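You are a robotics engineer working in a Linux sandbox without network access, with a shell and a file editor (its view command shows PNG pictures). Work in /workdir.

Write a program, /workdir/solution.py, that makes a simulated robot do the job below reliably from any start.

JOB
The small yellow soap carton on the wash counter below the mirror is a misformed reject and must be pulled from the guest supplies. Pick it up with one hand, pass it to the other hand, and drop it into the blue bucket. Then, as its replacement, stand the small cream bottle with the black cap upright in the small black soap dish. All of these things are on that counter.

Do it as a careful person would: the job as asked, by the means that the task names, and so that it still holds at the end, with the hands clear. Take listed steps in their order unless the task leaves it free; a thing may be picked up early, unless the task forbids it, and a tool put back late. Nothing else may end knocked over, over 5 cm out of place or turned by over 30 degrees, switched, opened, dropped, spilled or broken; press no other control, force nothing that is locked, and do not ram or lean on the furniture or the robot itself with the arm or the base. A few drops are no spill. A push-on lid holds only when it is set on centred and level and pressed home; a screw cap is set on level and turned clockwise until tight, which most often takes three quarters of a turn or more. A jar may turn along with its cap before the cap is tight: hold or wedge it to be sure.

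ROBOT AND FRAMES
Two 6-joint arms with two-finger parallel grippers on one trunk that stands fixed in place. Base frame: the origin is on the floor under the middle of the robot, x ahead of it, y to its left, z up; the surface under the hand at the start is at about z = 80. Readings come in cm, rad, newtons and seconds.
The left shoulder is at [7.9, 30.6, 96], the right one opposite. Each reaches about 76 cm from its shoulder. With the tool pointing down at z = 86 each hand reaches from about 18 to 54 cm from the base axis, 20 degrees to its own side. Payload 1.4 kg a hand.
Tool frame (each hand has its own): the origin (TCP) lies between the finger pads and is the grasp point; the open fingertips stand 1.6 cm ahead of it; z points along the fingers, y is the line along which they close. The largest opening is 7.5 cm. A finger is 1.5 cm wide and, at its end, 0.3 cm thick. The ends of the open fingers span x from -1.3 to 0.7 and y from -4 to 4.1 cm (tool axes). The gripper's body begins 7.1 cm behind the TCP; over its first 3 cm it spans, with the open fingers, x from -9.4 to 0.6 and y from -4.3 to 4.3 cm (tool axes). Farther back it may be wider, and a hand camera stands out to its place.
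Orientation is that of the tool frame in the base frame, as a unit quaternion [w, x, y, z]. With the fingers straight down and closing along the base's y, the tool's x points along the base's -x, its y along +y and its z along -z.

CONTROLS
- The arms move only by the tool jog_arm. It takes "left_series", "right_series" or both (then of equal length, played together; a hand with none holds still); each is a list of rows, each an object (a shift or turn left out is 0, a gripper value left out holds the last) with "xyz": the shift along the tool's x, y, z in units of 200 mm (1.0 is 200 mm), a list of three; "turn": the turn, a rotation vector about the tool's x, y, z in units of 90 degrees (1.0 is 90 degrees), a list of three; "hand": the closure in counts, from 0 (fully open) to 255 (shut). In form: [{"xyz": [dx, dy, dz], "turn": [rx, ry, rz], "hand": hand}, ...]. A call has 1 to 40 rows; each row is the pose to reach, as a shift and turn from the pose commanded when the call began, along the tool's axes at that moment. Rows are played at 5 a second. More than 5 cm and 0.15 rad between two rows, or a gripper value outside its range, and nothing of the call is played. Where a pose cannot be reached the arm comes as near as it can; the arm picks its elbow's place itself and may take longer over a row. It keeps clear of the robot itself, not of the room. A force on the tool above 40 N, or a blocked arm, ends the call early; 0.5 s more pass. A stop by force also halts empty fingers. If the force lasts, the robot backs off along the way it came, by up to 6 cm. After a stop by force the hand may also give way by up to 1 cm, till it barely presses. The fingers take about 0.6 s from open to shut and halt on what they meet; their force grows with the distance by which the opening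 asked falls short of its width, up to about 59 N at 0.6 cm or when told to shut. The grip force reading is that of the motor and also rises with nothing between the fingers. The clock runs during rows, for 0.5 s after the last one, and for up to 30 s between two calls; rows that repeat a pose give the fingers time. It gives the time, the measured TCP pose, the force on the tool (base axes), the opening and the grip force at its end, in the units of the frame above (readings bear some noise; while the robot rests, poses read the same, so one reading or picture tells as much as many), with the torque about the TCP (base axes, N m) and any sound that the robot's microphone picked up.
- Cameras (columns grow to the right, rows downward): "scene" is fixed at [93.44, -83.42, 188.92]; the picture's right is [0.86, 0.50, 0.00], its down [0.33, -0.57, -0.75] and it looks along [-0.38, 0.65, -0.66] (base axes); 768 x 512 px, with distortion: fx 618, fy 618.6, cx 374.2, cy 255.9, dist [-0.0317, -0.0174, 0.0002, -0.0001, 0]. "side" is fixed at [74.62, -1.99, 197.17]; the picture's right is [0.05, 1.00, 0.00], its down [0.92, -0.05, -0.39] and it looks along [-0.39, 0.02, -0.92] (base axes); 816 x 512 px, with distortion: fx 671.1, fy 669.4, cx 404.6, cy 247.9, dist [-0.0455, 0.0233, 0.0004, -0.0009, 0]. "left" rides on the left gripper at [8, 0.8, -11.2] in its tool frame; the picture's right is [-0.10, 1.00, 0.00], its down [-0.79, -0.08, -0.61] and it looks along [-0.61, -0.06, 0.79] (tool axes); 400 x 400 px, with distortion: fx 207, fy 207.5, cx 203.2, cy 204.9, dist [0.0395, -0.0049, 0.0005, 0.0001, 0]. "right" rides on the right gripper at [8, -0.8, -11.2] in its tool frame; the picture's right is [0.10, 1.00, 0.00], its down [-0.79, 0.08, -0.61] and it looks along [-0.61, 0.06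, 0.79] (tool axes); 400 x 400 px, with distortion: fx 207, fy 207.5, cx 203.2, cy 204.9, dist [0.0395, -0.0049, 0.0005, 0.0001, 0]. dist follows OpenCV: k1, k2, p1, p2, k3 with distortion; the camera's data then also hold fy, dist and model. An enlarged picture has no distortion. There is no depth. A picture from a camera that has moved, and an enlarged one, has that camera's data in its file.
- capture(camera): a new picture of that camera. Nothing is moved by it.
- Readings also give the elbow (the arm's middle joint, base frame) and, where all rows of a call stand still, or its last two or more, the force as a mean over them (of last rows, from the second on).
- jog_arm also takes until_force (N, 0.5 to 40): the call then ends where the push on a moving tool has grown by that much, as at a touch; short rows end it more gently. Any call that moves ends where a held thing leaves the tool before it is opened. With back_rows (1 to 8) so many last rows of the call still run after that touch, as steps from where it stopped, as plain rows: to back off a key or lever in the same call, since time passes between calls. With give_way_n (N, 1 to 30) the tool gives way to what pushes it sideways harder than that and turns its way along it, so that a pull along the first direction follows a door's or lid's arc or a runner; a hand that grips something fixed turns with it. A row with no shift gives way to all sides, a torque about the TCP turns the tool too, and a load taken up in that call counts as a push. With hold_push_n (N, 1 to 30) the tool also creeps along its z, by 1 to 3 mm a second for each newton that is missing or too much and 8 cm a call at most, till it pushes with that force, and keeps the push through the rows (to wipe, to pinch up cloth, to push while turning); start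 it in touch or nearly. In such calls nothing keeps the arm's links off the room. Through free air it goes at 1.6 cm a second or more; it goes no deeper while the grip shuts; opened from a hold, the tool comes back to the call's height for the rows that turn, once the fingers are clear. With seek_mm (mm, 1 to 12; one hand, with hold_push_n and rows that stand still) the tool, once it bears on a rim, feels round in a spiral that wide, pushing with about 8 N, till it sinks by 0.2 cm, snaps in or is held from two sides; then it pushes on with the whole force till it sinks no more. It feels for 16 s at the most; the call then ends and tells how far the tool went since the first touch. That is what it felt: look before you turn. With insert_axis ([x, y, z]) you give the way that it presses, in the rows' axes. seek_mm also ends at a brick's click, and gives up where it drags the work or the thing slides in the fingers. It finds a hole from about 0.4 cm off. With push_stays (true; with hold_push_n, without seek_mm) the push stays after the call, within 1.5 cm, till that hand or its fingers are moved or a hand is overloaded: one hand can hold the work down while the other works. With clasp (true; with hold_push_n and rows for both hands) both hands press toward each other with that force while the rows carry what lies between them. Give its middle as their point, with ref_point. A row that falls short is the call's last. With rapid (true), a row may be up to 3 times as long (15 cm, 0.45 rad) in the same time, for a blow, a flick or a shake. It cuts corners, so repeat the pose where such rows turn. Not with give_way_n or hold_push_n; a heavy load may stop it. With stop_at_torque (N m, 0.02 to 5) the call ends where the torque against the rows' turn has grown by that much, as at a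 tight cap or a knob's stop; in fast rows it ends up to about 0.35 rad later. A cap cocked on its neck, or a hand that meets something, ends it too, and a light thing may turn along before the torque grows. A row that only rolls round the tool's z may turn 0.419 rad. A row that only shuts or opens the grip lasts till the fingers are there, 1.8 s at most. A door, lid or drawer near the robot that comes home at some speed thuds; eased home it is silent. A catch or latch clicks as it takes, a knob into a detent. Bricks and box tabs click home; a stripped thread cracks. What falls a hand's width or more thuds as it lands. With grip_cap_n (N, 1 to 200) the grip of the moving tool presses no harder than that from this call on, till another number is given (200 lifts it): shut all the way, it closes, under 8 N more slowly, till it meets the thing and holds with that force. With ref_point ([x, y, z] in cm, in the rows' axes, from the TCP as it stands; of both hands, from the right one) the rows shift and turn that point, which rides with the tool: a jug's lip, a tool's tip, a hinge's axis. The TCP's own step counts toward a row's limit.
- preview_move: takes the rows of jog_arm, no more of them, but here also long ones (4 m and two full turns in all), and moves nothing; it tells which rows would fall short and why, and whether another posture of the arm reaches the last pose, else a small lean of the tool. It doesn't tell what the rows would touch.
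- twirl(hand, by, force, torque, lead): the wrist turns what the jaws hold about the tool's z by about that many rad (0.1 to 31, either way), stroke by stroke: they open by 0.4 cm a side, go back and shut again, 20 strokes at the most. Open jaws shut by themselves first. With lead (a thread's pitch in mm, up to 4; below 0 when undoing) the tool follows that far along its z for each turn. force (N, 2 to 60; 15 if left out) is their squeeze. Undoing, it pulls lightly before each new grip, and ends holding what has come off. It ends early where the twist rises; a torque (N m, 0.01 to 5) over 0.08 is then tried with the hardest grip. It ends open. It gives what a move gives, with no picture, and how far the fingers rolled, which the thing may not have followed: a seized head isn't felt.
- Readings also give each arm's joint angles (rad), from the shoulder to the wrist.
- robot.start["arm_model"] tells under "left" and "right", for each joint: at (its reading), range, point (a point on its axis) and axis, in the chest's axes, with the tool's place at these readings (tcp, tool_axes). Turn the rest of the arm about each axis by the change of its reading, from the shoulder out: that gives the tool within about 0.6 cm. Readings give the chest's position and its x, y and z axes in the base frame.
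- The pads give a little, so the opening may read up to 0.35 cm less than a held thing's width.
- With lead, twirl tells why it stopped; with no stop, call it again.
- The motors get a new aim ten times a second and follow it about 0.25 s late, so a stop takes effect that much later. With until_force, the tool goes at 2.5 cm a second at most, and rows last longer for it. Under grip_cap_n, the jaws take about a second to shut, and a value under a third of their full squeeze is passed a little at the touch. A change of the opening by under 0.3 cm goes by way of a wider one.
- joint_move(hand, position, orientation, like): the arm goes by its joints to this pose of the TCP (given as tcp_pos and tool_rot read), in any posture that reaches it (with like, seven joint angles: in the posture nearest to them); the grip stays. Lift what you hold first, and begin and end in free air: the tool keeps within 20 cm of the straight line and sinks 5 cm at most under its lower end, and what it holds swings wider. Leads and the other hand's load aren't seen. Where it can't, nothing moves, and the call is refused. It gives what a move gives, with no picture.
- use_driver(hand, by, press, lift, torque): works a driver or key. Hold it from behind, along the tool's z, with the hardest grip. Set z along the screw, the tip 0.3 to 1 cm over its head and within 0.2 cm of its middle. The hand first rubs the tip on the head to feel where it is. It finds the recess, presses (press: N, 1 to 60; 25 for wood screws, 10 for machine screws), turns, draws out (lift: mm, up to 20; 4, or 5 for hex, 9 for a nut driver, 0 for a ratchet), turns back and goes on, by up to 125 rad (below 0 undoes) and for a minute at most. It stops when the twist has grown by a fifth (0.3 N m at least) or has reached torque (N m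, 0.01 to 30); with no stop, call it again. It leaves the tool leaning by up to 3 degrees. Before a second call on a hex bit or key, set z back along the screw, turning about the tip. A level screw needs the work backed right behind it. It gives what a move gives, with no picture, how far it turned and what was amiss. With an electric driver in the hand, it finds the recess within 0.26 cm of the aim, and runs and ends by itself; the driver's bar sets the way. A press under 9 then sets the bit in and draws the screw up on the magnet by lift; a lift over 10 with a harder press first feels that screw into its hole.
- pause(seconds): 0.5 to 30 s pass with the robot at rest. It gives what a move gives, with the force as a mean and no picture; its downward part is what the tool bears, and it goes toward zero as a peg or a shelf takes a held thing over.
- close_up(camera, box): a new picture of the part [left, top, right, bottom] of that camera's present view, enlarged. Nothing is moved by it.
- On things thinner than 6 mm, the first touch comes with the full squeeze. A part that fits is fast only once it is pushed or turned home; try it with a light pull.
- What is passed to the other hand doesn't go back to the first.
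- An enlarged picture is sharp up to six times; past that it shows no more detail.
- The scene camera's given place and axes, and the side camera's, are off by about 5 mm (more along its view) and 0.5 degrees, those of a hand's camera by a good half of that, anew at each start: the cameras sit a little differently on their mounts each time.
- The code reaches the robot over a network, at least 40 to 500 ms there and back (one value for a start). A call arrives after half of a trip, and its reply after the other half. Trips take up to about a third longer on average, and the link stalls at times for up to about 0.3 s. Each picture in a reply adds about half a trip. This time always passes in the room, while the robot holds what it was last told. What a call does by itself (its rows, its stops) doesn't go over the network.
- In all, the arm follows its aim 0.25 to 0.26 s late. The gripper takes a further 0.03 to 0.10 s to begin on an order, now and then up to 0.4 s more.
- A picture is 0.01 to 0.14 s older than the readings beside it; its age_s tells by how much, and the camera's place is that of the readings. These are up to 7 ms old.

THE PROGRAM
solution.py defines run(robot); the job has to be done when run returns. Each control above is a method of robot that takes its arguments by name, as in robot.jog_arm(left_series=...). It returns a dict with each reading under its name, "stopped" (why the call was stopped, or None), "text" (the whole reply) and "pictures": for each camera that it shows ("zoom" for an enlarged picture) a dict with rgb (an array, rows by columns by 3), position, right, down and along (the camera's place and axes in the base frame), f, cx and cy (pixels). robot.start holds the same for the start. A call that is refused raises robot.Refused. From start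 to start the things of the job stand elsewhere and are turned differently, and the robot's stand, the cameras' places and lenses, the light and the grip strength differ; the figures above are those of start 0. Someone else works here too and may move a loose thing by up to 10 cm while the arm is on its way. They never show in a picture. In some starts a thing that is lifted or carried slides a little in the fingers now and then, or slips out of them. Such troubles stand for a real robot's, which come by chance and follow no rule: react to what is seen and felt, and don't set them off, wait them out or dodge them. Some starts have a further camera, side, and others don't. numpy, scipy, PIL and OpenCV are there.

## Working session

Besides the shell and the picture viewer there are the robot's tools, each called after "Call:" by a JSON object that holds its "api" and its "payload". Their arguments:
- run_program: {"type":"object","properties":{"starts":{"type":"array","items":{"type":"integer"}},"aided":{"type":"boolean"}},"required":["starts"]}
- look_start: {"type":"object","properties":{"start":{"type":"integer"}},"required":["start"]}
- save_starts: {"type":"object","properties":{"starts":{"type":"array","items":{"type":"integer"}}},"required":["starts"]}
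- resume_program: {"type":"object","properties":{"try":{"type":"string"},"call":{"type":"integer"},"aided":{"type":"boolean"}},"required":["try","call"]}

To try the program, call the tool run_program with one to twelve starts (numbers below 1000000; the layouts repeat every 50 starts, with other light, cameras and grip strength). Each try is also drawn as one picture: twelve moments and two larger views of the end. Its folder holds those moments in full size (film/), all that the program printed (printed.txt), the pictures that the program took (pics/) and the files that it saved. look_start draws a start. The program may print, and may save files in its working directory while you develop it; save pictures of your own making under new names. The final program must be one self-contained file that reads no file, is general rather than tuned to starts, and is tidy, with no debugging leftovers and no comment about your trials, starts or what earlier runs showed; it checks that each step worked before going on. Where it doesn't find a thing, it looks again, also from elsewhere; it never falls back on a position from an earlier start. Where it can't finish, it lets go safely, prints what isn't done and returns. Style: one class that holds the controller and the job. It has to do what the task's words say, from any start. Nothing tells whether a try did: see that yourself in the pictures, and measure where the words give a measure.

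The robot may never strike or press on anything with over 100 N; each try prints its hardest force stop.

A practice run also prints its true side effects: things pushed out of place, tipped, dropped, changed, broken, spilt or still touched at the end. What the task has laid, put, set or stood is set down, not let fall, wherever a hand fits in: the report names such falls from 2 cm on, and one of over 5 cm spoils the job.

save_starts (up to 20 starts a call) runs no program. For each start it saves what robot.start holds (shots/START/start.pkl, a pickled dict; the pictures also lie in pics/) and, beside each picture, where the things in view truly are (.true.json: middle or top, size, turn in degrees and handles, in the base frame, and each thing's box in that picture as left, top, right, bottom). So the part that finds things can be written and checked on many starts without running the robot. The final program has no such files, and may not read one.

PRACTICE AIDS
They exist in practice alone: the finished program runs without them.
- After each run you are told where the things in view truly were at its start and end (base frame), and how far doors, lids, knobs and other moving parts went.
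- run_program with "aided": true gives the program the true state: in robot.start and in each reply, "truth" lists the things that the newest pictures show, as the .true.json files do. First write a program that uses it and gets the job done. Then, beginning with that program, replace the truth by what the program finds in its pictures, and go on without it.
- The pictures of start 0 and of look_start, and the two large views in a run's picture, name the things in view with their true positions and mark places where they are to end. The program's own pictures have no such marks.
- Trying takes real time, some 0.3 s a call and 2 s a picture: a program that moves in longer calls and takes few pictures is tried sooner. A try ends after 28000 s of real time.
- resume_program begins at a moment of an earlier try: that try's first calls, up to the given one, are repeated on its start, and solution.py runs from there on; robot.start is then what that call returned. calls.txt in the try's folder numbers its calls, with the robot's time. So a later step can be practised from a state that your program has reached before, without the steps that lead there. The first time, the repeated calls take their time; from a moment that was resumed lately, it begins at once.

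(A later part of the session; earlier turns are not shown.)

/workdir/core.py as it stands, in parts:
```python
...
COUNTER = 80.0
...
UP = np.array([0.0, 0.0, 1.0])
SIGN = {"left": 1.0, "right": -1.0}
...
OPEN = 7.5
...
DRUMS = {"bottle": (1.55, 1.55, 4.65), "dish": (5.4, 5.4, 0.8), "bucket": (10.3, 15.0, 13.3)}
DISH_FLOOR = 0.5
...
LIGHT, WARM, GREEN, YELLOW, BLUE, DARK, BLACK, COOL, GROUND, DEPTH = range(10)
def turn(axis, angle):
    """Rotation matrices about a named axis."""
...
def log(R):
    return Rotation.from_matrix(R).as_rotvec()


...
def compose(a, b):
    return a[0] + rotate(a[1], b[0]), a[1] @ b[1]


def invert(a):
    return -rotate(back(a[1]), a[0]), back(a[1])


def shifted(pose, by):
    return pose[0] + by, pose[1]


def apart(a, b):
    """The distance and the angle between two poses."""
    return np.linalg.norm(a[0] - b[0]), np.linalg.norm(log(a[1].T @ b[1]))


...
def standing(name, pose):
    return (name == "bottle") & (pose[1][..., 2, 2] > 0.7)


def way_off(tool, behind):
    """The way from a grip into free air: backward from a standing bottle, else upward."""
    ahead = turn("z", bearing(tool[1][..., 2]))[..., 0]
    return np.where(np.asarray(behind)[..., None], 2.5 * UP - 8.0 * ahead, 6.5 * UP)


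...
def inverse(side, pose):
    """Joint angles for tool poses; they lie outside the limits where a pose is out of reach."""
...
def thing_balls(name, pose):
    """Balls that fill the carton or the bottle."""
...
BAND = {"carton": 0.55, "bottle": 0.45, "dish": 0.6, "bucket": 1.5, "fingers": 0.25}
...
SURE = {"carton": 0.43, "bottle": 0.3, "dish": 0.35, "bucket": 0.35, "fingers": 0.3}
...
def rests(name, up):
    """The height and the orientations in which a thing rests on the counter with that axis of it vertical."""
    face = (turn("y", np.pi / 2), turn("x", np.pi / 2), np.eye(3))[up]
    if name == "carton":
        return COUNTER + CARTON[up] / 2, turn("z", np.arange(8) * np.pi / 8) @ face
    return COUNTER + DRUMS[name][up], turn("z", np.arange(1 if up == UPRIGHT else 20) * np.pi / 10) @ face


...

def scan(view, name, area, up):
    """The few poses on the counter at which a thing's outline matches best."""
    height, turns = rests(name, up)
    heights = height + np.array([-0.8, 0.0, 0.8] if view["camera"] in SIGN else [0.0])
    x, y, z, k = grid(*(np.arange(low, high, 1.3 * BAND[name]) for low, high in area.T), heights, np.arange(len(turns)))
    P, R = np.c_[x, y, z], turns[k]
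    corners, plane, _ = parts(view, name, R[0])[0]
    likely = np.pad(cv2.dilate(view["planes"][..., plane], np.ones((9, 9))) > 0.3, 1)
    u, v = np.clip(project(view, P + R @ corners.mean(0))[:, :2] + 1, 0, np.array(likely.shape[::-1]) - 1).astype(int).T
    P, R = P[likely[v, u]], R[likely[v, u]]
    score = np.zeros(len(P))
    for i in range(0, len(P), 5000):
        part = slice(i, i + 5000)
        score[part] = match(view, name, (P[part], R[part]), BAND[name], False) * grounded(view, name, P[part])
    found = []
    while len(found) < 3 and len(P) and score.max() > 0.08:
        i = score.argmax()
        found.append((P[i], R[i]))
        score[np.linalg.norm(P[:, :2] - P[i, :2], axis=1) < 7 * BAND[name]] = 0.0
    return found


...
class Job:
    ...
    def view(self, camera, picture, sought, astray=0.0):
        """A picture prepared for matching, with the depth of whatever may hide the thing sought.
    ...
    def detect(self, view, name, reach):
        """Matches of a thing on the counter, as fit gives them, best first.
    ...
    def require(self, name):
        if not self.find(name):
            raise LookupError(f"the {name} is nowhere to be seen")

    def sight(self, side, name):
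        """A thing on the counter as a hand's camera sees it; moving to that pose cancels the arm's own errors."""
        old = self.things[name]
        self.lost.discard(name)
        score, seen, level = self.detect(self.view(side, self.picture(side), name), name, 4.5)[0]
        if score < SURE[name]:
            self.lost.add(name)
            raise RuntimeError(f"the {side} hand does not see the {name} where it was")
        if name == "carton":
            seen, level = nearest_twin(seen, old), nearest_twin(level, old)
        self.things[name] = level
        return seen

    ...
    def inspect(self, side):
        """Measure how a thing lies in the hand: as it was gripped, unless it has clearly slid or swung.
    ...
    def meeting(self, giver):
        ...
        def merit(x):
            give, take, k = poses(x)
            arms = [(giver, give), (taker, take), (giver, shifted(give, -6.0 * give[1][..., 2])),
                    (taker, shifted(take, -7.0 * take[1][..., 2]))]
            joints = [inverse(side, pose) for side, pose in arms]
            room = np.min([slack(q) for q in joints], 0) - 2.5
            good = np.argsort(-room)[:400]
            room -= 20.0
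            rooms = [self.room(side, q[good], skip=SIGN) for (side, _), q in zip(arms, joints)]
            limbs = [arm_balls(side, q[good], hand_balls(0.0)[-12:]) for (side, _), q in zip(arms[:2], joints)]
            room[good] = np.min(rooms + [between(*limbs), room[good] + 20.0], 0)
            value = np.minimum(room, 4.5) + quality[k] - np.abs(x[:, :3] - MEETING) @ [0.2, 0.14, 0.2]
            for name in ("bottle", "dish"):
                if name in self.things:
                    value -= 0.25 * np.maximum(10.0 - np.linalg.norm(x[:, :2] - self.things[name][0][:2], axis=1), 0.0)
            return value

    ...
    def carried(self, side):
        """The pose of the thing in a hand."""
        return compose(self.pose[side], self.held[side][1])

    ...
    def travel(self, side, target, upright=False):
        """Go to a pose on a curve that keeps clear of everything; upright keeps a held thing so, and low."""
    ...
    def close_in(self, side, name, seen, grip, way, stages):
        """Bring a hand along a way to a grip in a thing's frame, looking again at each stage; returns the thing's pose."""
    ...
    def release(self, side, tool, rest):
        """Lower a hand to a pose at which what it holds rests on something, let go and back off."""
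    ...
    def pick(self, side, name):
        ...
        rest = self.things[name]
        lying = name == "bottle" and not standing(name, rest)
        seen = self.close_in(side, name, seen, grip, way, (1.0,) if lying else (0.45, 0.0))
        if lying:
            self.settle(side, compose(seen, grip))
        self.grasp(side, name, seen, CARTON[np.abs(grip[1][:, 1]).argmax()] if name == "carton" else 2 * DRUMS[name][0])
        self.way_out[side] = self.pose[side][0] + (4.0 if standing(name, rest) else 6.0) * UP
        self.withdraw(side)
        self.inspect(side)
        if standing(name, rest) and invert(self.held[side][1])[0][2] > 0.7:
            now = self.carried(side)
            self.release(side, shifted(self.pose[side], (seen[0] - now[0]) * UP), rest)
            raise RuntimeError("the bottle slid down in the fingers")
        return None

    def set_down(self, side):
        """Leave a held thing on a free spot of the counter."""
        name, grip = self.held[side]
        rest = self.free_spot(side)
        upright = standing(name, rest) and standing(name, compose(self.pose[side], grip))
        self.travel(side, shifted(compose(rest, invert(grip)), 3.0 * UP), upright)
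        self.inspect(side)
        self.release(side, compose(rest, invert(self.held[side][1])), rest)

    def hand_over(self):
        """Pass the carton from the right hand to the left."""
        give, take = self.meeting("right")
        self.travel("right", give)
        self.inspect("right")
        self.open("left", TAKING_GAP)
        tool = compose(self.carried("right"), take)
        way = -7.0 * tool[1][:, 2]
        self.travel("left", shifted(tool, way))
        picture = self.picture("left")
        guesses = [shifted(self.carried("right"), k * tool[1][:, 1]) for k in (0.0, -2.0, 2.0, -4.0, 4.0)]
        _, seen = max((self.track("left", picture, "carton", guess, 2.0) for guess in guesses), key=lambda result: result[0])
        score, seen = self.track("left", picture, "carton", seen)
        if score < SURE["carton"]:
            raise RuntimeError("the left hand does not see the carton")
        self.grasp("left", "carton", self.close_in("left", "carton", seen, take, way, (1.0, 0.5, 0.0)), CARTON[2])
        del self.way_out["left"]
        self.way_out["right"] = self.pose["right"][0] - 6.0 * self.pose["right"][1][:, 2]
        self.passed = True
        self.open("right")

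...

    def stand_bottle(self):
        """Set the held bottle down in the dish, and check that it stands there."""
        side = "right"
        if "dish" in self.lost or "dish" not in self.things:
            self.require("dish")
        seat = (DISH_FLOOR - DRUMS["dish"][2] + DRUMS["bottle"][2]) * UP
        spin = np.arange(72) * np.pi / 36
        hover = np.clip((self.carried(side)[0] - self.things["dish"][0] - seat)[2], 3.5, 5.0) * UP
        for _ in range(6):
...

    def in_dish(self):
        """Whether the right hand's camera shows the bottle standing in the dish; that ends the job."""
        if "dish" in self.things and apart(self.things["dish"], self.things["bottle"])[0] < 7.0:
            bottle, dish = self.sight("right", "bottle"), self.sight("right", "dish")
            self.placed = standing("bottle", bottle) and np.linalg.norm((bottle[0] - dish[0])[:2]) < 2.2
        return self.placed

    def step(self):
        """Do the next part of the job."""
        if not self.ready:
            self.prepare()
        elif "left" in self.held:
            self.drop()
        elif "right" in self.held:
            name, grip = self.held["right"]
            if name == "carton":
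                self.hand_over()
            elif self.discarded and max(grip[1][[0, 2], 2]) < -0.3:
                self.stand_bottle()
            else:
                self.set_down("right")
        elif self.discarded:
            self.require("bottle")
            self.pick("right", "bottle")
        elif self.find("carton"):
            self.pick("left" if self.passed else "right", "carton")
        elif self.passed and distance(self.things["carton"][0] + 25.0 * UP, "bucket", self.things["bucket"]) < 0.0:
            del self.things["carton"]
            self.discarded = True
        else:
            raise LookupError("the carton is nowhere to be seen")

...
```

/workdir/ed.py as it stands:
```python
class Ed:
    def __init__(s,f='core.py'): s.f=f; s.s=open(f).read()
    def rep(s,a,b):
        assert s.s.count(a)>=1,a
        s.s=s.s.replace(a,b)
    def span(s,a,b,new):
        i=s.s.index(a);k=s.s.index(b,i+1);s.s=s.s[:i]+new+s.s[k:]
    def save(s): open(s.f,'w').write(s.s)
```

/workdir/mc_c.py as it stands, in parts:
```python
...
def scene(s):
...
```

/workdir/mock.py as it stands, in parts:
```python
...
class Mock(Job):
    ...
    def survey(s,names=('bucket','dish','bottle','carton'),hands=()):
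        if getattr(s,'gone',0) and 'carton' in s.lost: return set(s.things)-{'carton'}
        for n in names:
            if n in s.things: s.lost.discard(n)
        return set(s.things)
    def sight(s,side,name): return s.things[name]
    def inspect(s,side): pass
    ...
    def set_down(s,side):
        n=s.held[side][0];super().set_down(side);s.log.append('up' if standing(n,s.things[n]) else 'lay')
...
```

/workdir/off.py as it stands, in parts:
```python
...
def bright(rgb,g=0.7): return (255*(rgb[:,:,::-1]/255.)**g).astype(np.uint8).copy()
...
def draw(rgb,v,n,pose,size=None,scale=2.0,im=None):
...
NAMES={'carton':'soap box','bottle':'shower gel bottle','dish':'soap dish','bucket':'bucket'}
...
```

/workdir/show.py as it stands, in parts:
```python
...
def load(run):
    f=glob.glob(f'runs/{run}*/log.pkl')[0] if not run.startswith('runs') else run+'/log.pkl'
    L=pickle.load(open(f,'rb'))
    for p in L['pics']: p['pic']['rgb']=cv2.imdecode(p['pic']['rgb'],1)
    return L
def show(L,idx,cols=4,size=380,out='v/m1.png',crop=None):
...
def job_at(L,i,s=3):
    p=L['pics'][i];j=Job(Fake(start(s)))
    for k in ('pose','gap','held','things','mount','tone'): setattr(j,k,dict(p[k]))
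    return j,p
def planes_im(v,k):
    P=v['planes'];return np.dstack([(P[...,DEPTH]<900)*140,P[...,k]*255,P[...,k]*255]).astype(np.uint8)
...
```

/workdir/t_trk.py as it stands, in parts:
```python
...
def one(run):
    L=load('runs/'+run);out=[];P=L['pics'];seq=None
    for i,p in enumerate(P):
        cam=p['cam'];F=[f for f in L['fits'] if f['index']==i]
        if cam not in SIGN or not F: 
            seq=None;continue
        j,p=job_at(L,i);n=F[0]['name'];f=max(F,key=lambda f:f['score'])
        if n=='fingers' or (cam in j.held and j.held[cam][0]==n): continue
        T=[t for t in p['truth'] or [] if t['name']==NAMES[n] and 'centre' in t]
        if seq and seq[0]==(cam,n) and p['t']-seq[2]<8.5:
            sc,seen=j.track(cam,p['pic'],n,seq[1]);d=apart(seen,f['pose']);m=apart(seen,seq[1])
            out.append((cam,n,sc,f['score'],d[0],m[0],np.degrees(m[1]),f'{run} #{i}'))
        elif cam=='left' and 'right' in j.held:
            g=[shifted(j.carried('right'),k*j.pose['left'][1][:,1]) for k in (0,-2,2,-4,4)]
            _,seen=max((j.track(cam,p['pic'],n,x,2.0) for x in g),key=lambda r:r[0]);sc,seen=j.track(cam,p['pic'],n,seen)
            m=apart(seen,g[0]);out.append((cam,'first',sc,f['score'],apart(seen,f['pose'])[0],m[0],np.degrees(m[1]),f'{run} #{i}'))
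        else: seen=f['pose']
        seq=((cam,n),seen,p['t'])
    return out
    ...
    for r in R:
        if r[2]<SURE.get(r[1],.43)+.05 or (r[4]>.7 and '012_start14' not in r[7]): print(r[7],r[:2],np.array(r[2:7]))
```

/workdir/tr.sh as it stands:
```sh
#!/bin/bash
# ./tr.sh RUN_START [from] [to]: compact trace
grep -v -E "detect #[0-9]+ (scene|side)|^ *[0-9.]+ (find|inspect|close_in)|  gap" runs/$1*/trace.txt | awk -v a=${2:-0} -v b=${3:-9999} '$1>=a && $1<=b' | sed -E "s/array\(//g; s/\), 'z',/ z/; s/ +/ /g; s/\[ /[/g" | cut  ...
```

```bash
cd /workdir; python - <<'E'
from show import *
A=[]
for run,idx in (('013_start14',[14,16,17,25,28]),('013_start0',[12,13,21,22,23]),('013_start7',[34,38,42,43,44])):
    show(load(run),idx,5,310,'v/t.png');A.append(cv2.imread('v/t.png'))
cv2.imwrite('v/m1.png',np.vstack(A))
E
./tr.sh 013_start0 30 125 | grep -v -E "travel left|open| move" | cut -c1-120
```

```text
 33.8 detect #10 right carton 0.92 [47.17 -4.92 80.74] err [0.27 0.38 -0.06] swing [-1. -0.2 0. ]
 40.4 fit #11 right carton 0.89 [47.15 -5.06 80.79] err [0.25 0.24 -0.01] swing [-0.1 0.4 -0. ]
 44.1 fit #12 right carton 0.71 [47.04 -4.95 80.66] err [0.14 0.35 -0.14] swing [-0.4 -0.3 -0. ]
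 44.1 grasp right carton ([47.04, -4.95, 80.66] z [-0. , 0.03, 1. ])) 4.2
 50.7 fit #13 right carton 0.28 [46.71 -5.04 85.68] err [0.11 0.86 1.88] swing [-2.9 -1.3 0.1]
 50.7 fit #13 right carton 0.28 [46.63 -4.92 85.36] err [0.03 0.98 1.56] swing [-0.1 0.1 -0. ]
 50.7 fit #13 right carton 0.90 [46.07 -3.54 85.41] err [-0.53 2.36 1.61] swing [-39.2 -17.4 1.3]
 50.7 grip [-0.17 -0.01 3.8 ] [1. -122. -2.] true [-0. 0.41 3.67] tilt 45
 50.7 hand_over
 50.7 travel right ([45.68, -23.67, 90.07] z [0.34, 0.89, -0.32]))
 57.1 reply stopped in row 15 (right hand): the held thing left the tool; the commanded pose is now the measured one thu
 57.1 !! the carton slipped out of the right hand
 63.5 travel right ([32., -32., 106.] z [0.41, 0.15, -0.9 ]))
 71.2 detect #15 right carton 0.63 [49.65 -12.2 83.37] err [-3.05 -2. 0.37] swing [1.5 1.3 0. ]
 71.2 pick right carton
 71.2 pick right bottle
 71.2 travel right ([53.4 , -20.51, 86.65] z [-0.06, 0.67, -0.74]))
 78.8 detect #17 right bottle 0.63 [52.63 -11.12 84.31] err [-0.37 1.58 -0.19] swing [-0.8 0.9 0. ]
 78.8 travel right ([54.06, -19.19, 86.31] z [-0.11, 0.63, -0.77]))
 85.9 detect #19 right bottle 0.58 [52.72 -11.39 84.32] err [-0.28 1.31 -0.18] swing [-0.6 -1.5 0. ]
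 90.8 fit #20 right bottle 0.68 [53.09 -11.56 84.35] err [0.09 1.14 -0.15] swing [-0.5 -0.3 0. ]
 96.9 fit #21 right bottle 0.61 [53.28 -11.76 84.37] err [0.28 0.94 -0.13] swing [-1.1 -0.9 -0. ]
 96.9 grasp right bottle ([53.28, -11.76, 84.37] z [-0.05, 0.04, 1. ])) 3.1
 100.6 !! the right hand shut to 4.1 cm on the bottle
 105.3 travel right ([32., -32., 106.] z [0.41, 0.15, -0.9 ]))
 113.0 detect #24 right carton 0.62 [52.58 -7.11 81.94] err [-0.32 3.09 -1.06] swing [-4.1 0.4 0. ]
 113.0 pick right carton
 113.0 pick right bottle
 113.0 travel right ([53.44, -19.56, 86.32] z [-0.06, 0.67, -0.74]))
 119.6 detect #26 right bottle 0.58 [52.85 -11.25 84.25] err [-0.15 1.45 -0.25] swing [0. -2. 0.]
```

View /workdir/v/m1.png

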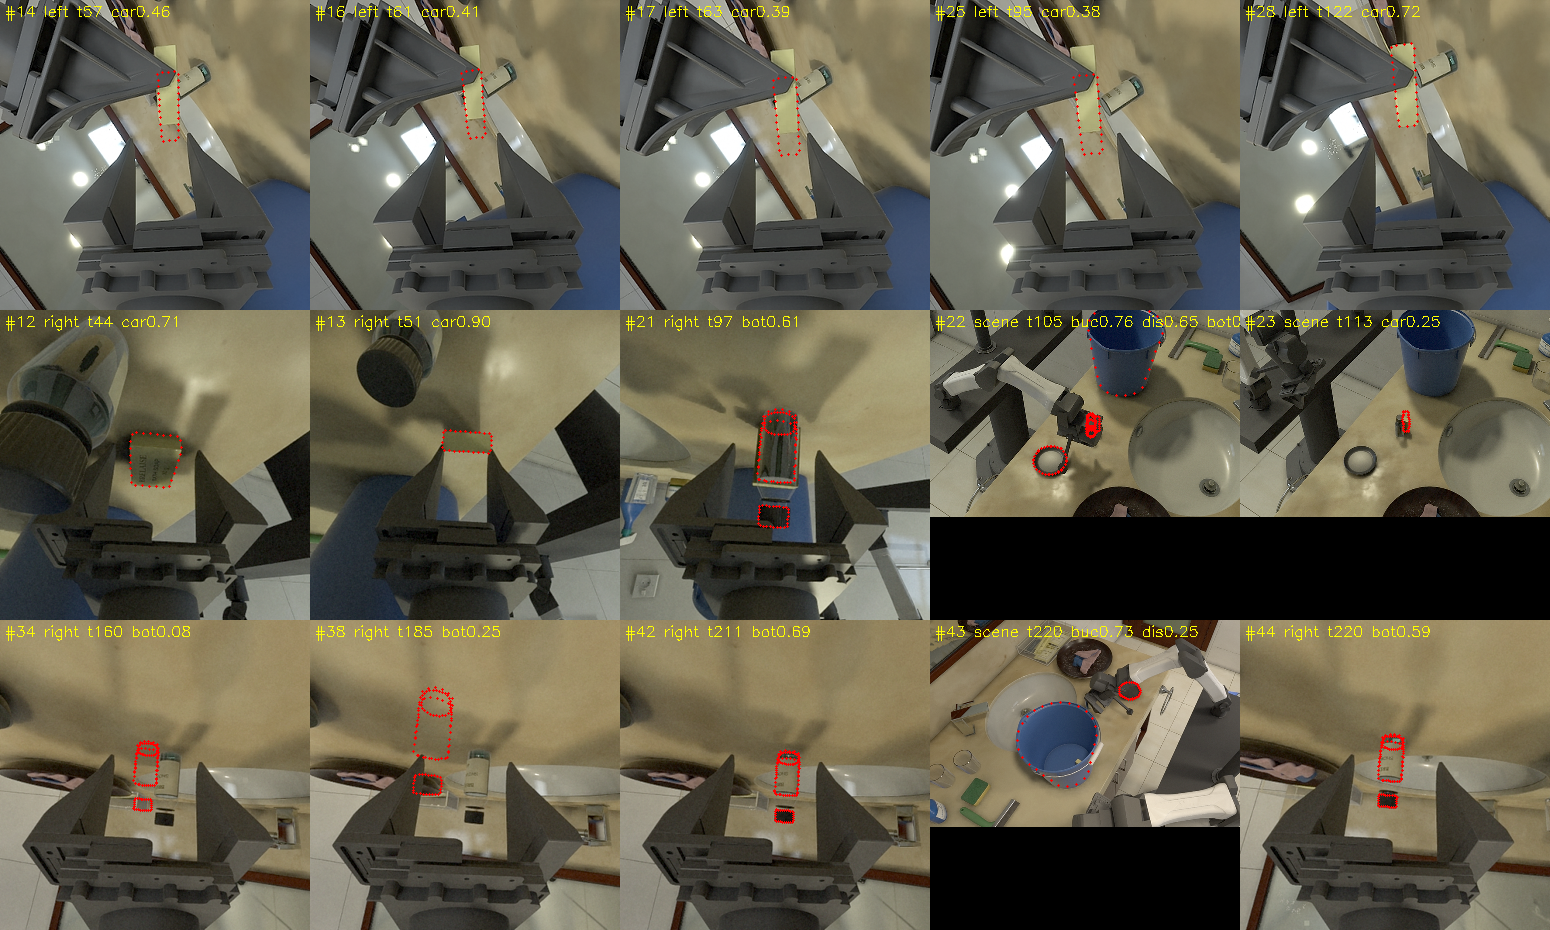

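```bash
cd /workdir && export OMP_NUM_THREADS=1 OPENBLAS_NUM_THREADS=1 MALLOC_TRIM_THRESHOLD_=1000000000 MALLOC_MMAP_THRESHOLD_=1000000000 && python - <<'E'
from ed import *
e=Ed()
e.rep('''def scan(view, name, area, up):
    """The few poses on the counter at which a thing's outline matches best."""
    height, turns = rests(name, up)
    heights = height + np.array([-0.8, 0.0, 0.8] if view["camera"] in SIGN else [0.0])
''','''def scan(view, name, area, up):
    """The few poses on the counter at which a thing's outline matches best; a low hand misjudges their height."""
    height, turns = rests(name, up)
    low = view["position"][2] < COUNTER + 20.0
    heights = height + (np.arange(-1.4, 3.6, 0.7) if low else np.zeros(1))
''')
e.rep('for low, high in area.T), heights','for ends in area.T), heights')
e.rep('np.arange(low, high, 1.3 * BAND[name])','np.arange(*ends, 1.3 * BAND[name])')
e.rep('''        guesses = [shifted(self.carried("right"), k * tool[1][:, 1]) for k in (0.0, -2.0, 2.0, -4.0, 4.0)]
''','''        guesses = [shifted(self.carried("right"), tool[1] @ (0.8 * down, across, 0.6 * down))
                   for down in (0.0, -2.0, 2.0) for across in (0.0, -2.0, 2.0, -4.0, 4.0)]
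''')
e.rep('''(taker, shifted(take, -7.0 * take[1][..., 2]))]''','''(taker, shifted(take, -7.0 * take[1][..., 2] - 1.5 * UP))]''')
e.span('''        self.inspect(side)
        if standing(name, rest) and invert''','''    def set_down''','''        gripped = self.held[side][1]
        self.inspect(side)
        slide, swing = apart(gripped, self.held[side][1])
        if slide > 1.2 or swing > 0.4:
            lowest = [thing_balls(name, pose)[:, 2].min() for pose in (seen, self.carried(side))]
            self.release(side, shifted(self.pose[side], (lowest[0] - lowest[1]) * UP), rest)
            raise RuntimeError(f"the {name} slid in the fingers")
        return None

''')
e.save()
e=Ed('t_trk.py')
e.rep("g=[shifted(j.carried('right'),k*j.pose['left'][1][:,1]) for k in (0,-2,2,-4,4)]","g=[shifted(j.carried('right'),j.pose['left'][1]@(.8*d,k,.6*d)) for d in (0,-2,2) for k in (0,-2,2,-4,4)]")
e.rep("if r[2]<SURE.get(r[1],.43)+.05 or (r[4]>.7 and '012_start14' not in r[7])","if r[2]<SURE.get(r[1],.6)+.05")
e.save()
E
python t_trk.py 012_start14,013_start14,013_start18,012_start16 | cut -c1-170
cat > t_sight.py <<'E'
"""offline: replay the first hover sight of each pick, from the fixed-camera estimate with extra error"""
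from show import *
from mc_c import scene
import os
from multiprocessing import Pool
def one(run):
    L=load('runs/'+run);out=[];P=L['pics'];s=int(run.split('start')[1]);edge=scene(s).edge;rng=np.random.default_rng(0)
    for i,p in enumerate(P):
        F=[f for f in L['fits'] if f['index']==i and f['how']=='detect']
        if p['cam']!='right' or not F or p['pose']['right'][0][2]>95: continue
        n=F[0]['name']
        if n!='dish' and P[i-1]['cam'] in SIGN: continue
        j,p=job_at(L,i,s);j.edge=edge;j.picture=lambda c:p['pic']
        T=[t for q in P[max(i-3,0):i+1][::-1] for t in q['truth'] or [] if t['name']==NAMES[n] and 'centre' in t]
        if not T or n not in j.things or np.linalg.norm(j.things[n][0]-T[0]['centre'])>4: continue
        j.things[n]=shifted(j.things[n],rng.normal(size=3)*[.8,.8,0]);t=time.time()
        sc,seen,level=j.detect(j.view('right',p['pic'],n),n,4.5)[0]
        out.append((n,sc,F[0]['score'],apart(seen,F[0]['pose'])[0],np.linalg.norm(seen[0]-T[0]['centre']),time.time()-t,f'{run} #{i}'))
    return out
if __name__=='__main__':
    runs=sorted(r for r in os.listdir('runs') if any(r.startswith(a) for a in sys.argv[1].split(',')))
    with Pool(2) as pool: R=[x for o in pool.map(one,runs,1) for x in o]
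    for key in sorted({r[0] for r in R}):
        A=np.array([r[1:6] for r in R if r[0]==key]);print(key,len(A),'new,old,diff,err,time: min',A.min(0),'med',np.median(A,0),'max',A.max(0))
    for r in R:
        if r[1]<SURE[r[0]]+.1 or r[3]>.8: print(r[6],r[0],np.array(r[1:5]))
E
time python t_sight.py 009,011,012,013
```

```text
('left', 'carton') 28 score new/old, diff to old, step cm, step deg: min [0.57 0.38 0.06 0.06 0.13] med [0.84 0.69 0.24 0.31 0.84] max [0.9  0.89 2.53 0.59 2.63]
('left', 'first') 18 score new/old, diff to old, step cm, step deg: min [ 0.64 -0.02  0.09  1.58  3.08] med [0.84 0.01 3.72 3.71 8.33] max [0.9  0.88 4.59 4.09 9.23]
('right', 'bottle') 9 score new/old, diff to old, step cm, step deg: min [0.45 0.46 0.   0.04 0.04] med [0.75 0.75 0.   0.27 0.96] max [0.78 0.78 0.38 0.55 1.66]
('right', 'carton') 46 score new/old, diff to old, step cm, step deg: min [0.6  0.66 0.   0.02 0.31] med [0.87 0.87 0.03 0.19 1.09] max [0.98 0.98 4.52 0.78 8.58]
('right', 'dish') 4 score new/old, diff to old, step cm, step deg: min [0.71 0.71 0.01 0.03 0.23] med [0.72 0.72 0.02 0.21 0.6 ] max [0.76 0.76 0.07 0.36 2.08]
012_start14 #14 ('left', 'first') [0.64 0.   4.54 4.09 6.56]
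bottle 37 new,old,diff,err,time: min [0.41 0.08 0.   0.65 0.41] med [0.6  0.58 0.02 1.63 0.57] max [0.79 0.75 9.36 2.93 2.23]
carton 49 new,old,diff,err,time: min [0.85 0.85 0.   0.15 0.09] med [0.93 0.93 0.01 1.22 0.11] max [0.97 0.97 0.1  2.91 0.33]
dish 90 new,old,diff,err,time: min [0.39 0.4  0.   0.16 0.27] med [0.68 0.68 0.01 0.65 0.37] max [0.85 0.85 0.39 2.49 1.87]
009_start9 #31 bottle [0.6  0.6  1.03 1.8 ]
012_start15 #33 dish [0.43 0.4  0.07 1.06]
012_start15 #35 dish [0.39 0.42 0.07 1.04]
013_start7 #34 bottle [0.69 0.08 3.5  2.72]
013_start7 #38 bottle [0.69 0.25 9.36 2.73]
real	0m54.932s
user	1m32.930s
sys	0m0.892s
```

```bash
cd /workdir && python - <<'E'
from show import *
L=load('012_start15');ims=[]
for i in (33,35,37):
    j,p=job_at(L,i)
    if p['cam']!='right': continue
    v=j.view('right',p['pic'],'dish');rgb=p['pic']['rgb'];im=bright(rgb)
    for f in L['fits']:
        if f['index']==i and f['name']=='dish': draw(rgb,f['lens'],'dish',f['pose'],None,1,im)
    ims.append(np.vstack([im[:260],planes_im(v,DARK)[:260]]))
cv2.imwrite('v/m1.png',np.hstack(ims))
E
grep -h -E "right dish" runs/01[123]*/trace.txt | awk '{print $6}' | sort -n | head -12 | xargs; grep -h -E "right bottle" runs/01[123]*/trace.txt | grep detect | awk '{print $6}' | sort -n | head -20 | xargs
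```

```text
0.40 0.42 0.47 0.49 0.54 0.56 0.57 0.58 0.59 0.59 0.59 0.60
0.08 0.25 0.34 0.35 0.37 0.38 0.40 0.42 0.42 0.42 0.45 0.45 0.45 0.46 0.46 0.46 0.46 0.46 0.46 0.47
```

View /workdir/v/m1.png

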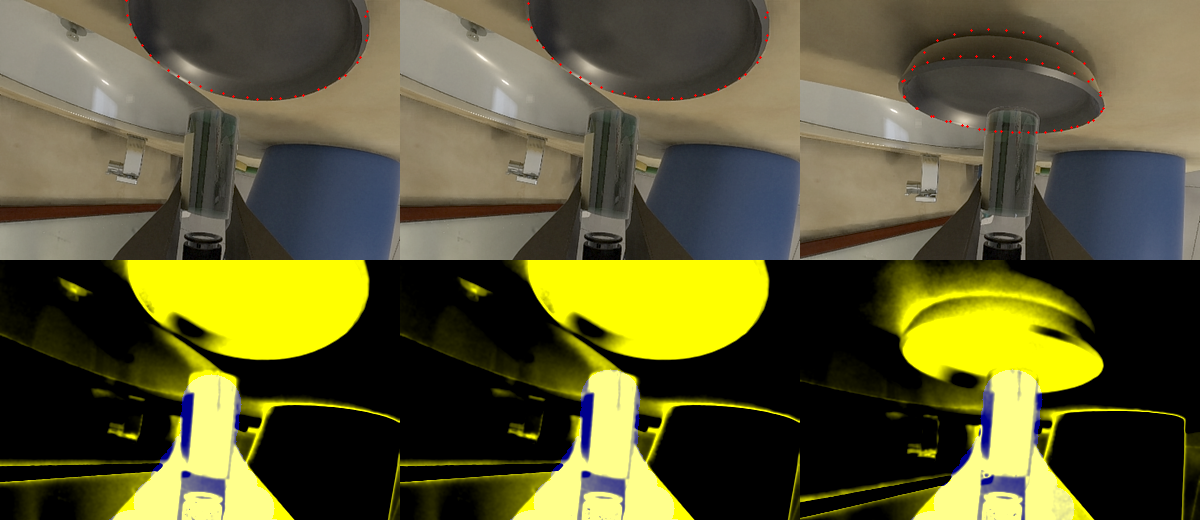

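```bash
cd /workdir && export OMP_NUM_THREADS=1 OPENBLAS_NUM_THREADS=1 MALLOC_TRIM_THRESHOLD_=1000000000 MALLOC_MMAP_THRESHOLD_=1000000000 && python - <<'E'
from ed import *
e=Ed()
e.span('    def stand_bottle(self):','    def in_dish(self):','''    def carry_to_dish(self):
        """Carry the bottle low until the dish is in full view; returns where that is seen, and the bottle's pose in it."""
        seat = (DISH_FLOOR - DRUMS["dish"][2] + DRUMS["bottle"][2]) * UP
        spins = turn("z", np.arange(72) * np.pi / 36)
        height = np.clip((self.carried("right")[0] - self.things["dish"][0] - seat)[2], 3.5, 5.0) * UP
        for _ in range(6):
            planned = self.things["dish"]
            P, R = tools = compose((planned[0] + seat, spins), invert(self.held["right"][1]))
            away = way_off(tools, True)
            offset = (self.carried("right")[0] - planned[0]) * [1, 1, 0]
            far = np.linalg.norm(offset) > 12.0   # then stop short of the rim, in case the bottle slides on the way
            stop = P + height + (9.0 * offset / np.linalg.norm(offset) if far else away * [0.5, 0.5, 0.0])
            joints = [inverse("right", (places, R)) for places in (stop, P + height, P, P + away)]
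            room = np.min([self.room("right", q, OPEN, ("dish", "bottle", "counter")) for q in joints], 0)
            i = (np.minimum(room, 5.0) - np.linalg.norm(log(self.pose["right"][1].T @ R), axis=1)).argmax()
            if room[i] < 0.3:
                self.set_down("right")
                raise RuntimeError("the right hand cannot get at the dish with this grip")
            self.travel("right", (stop[i], R[i]), upright=True)
            self.inspect("right")
            if far:
                self.survey(["dish"])
                continue
            seen = self.sight("right", "dish", 10.0)
            if apart(planned, seen)[0] < 3.5:
                return seen, (seat, spins[i])
        raise RuntimeError("the dish is not where it was")

    def stand_bottle(self):
        """Set the held bottle down in the dish, and check that it stands there."""
        dish, seated = self.carry_to_dish()
        dish = self.close_in("right", "dish", dish, compose(seated, invert(self.held["right"][1])), 3.0 * UP, (0.45,))
        self.inspect("right")
        self.release("right", compose(compose(dish, seated), invert(self.held["right"][1])), compose(self.things["dish"], seated))
        if not self.in_dish():
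            raise RuntimeError("the bottle does not stand in the dish")

''')
e.rep('def sight(self, side, name):','def sight(self, side, name, reach=4.5):')
e.rep('name), name, 4.5)[0]','name), name, reach)[0]')
e.rep('''            elif self.discarded and max(grip[1][[0, 2], 2]) < -0.3:
''','''            elif self.discarded and max(grip[1][[0, 2], 2]) < -0.3 and ("dish" not in self.lost or self.survey(["dish"])):
''')
e.rep('''        elif self.discarded:
            self.require("bottle")
''','''        elif self.discarded:
            if "dish" in self.lost or "dish" not in self.things:
                self.require("dish")
            self.require("bottle")
''')
e.save()
e=Ed('mock.py'); e.rep("def sight(s,side,name): return","def sight(s,side,name,reach=0): return"); e.save()
E
time python mock.py plain 1; time python mock.py moved 4
```

```text
plain ok 20 of 20 time 14.8 worst slack 1.1 high [88.65 88.65 88.65]
[('Rc Lc Rb', 20)]
Counter()
[[47.0, -19.0, 89.0], [50.0, -20.0, 89.0], [51.0, -10.0, 89.0], [51.0, -11.0, 89.0], [51.0, -14.0, 89.0], [51.0, -13.0, 91.0], [51.0, -11.0, 89.0], [51.0, -11.0, 89.0], [51.0, -11.0, 89.0], [50.0, -11.0, 89.0], [51.0, -14.0, 89.0], [50.0, -13.0, 89.0], [50.0, -19.0, 89.0], [51.0, -20.0, 98.0], [49.0, -12.0, 89.0], [48.0, -13.0, 89.0], [51.0, -11.0, 89.0], [51.0, -11.0, 89.0], [50.0, -12.0, 89.0], [51.0, -12.0, 89.0]]
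Still running in the background as job /tmp/bash_jobs.1000/260b9ed0039d (pid 5220).
real	2m28.994s
user	4m39.492s
sys	0m1.939s
```

```bash
cd /workdir; cat /tmp/bash_jobs.1000/260b9ed0039d/stdout | tail -20; cat /tmp/bash_jobs.1000/260b9ed0039d/rc; ls; wc -l core.py dev.py; cat mk.sh; ps aux | grep mock | head
```

```text
plain ok 20 of 20 time 14.8 worst slack 1.1 high [88.65 88.65 88.65]
[('Rc Lc Rb', 20)]
Counter()
[[47.0, -19.0, 89.0], [50.0, -20.0, 89.0], [51.0, -10.0, 89.0], [51.0, -11.0, 89.0], [51.0, -14.0, 89.0], [51.0, -13.0, 91.0], [51.0, -11.0, 89.0], [51.0, -11.0, 89.0], [51.0, -11.0, 89.0], [50.0, -11.0, 89.0], [51.0, -14.0, 89.0], [50.0, -13.0, 89.0], [50.0, -19.0, 89.0], [51.0, -20.0, 98.0], [49.0, -12.0, 89.0], [48.0, -13.0, 89.0], [51.0, -11.0, 89.0], [51.0, -11.0, 89.0], [50.0, -12.0, 89.0], [51.0, -12.0, 89.0]]
ben_b.py
cal_b.py
core.py
core_v1.py
core_v2.py
core_v3.py
dev.py
ed.py
exp1.py
exp2.py
exp3.py
feas.py
feas2.py
geo.py
kin.py
lay.py
m1.py
map_l.py
mc_c.py
mk.sh
mock.py
mont.py
off.py
ov.py
pics
runs
shots
show.py
solution.py
start0
summ.py
t_a.py
t_b.py
t_edge.py
t_fix2.py
t_fix3.py
t_fixed.py
t_fp.py
t_hand.py
t_ins.py
t_loc.py
t_plan.py
t_sight.py
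t_survey.py
t_trk.py
tr.sh
tv.py
tv2.py
tv3.py
v
vis.py
 1164 core.py
  108 dev.py
 1272 total
#!/bin/bash
# ./mk.sh dev [opts] | final
if [ "$1" = final ]; then cp core.py solution.py; else cat core.py dev.py | sed "s/^OPTS = dict()/OPTS = dict($2)/" > solution.py; fi
python -c "import solution"
agent     5359  0.0  0.0   4320  2648 ?        S    15:23   0:00 grep mockcat: /tmp/bash_jobs.1000/260b9ed0039d/rc: No such file or directory
```

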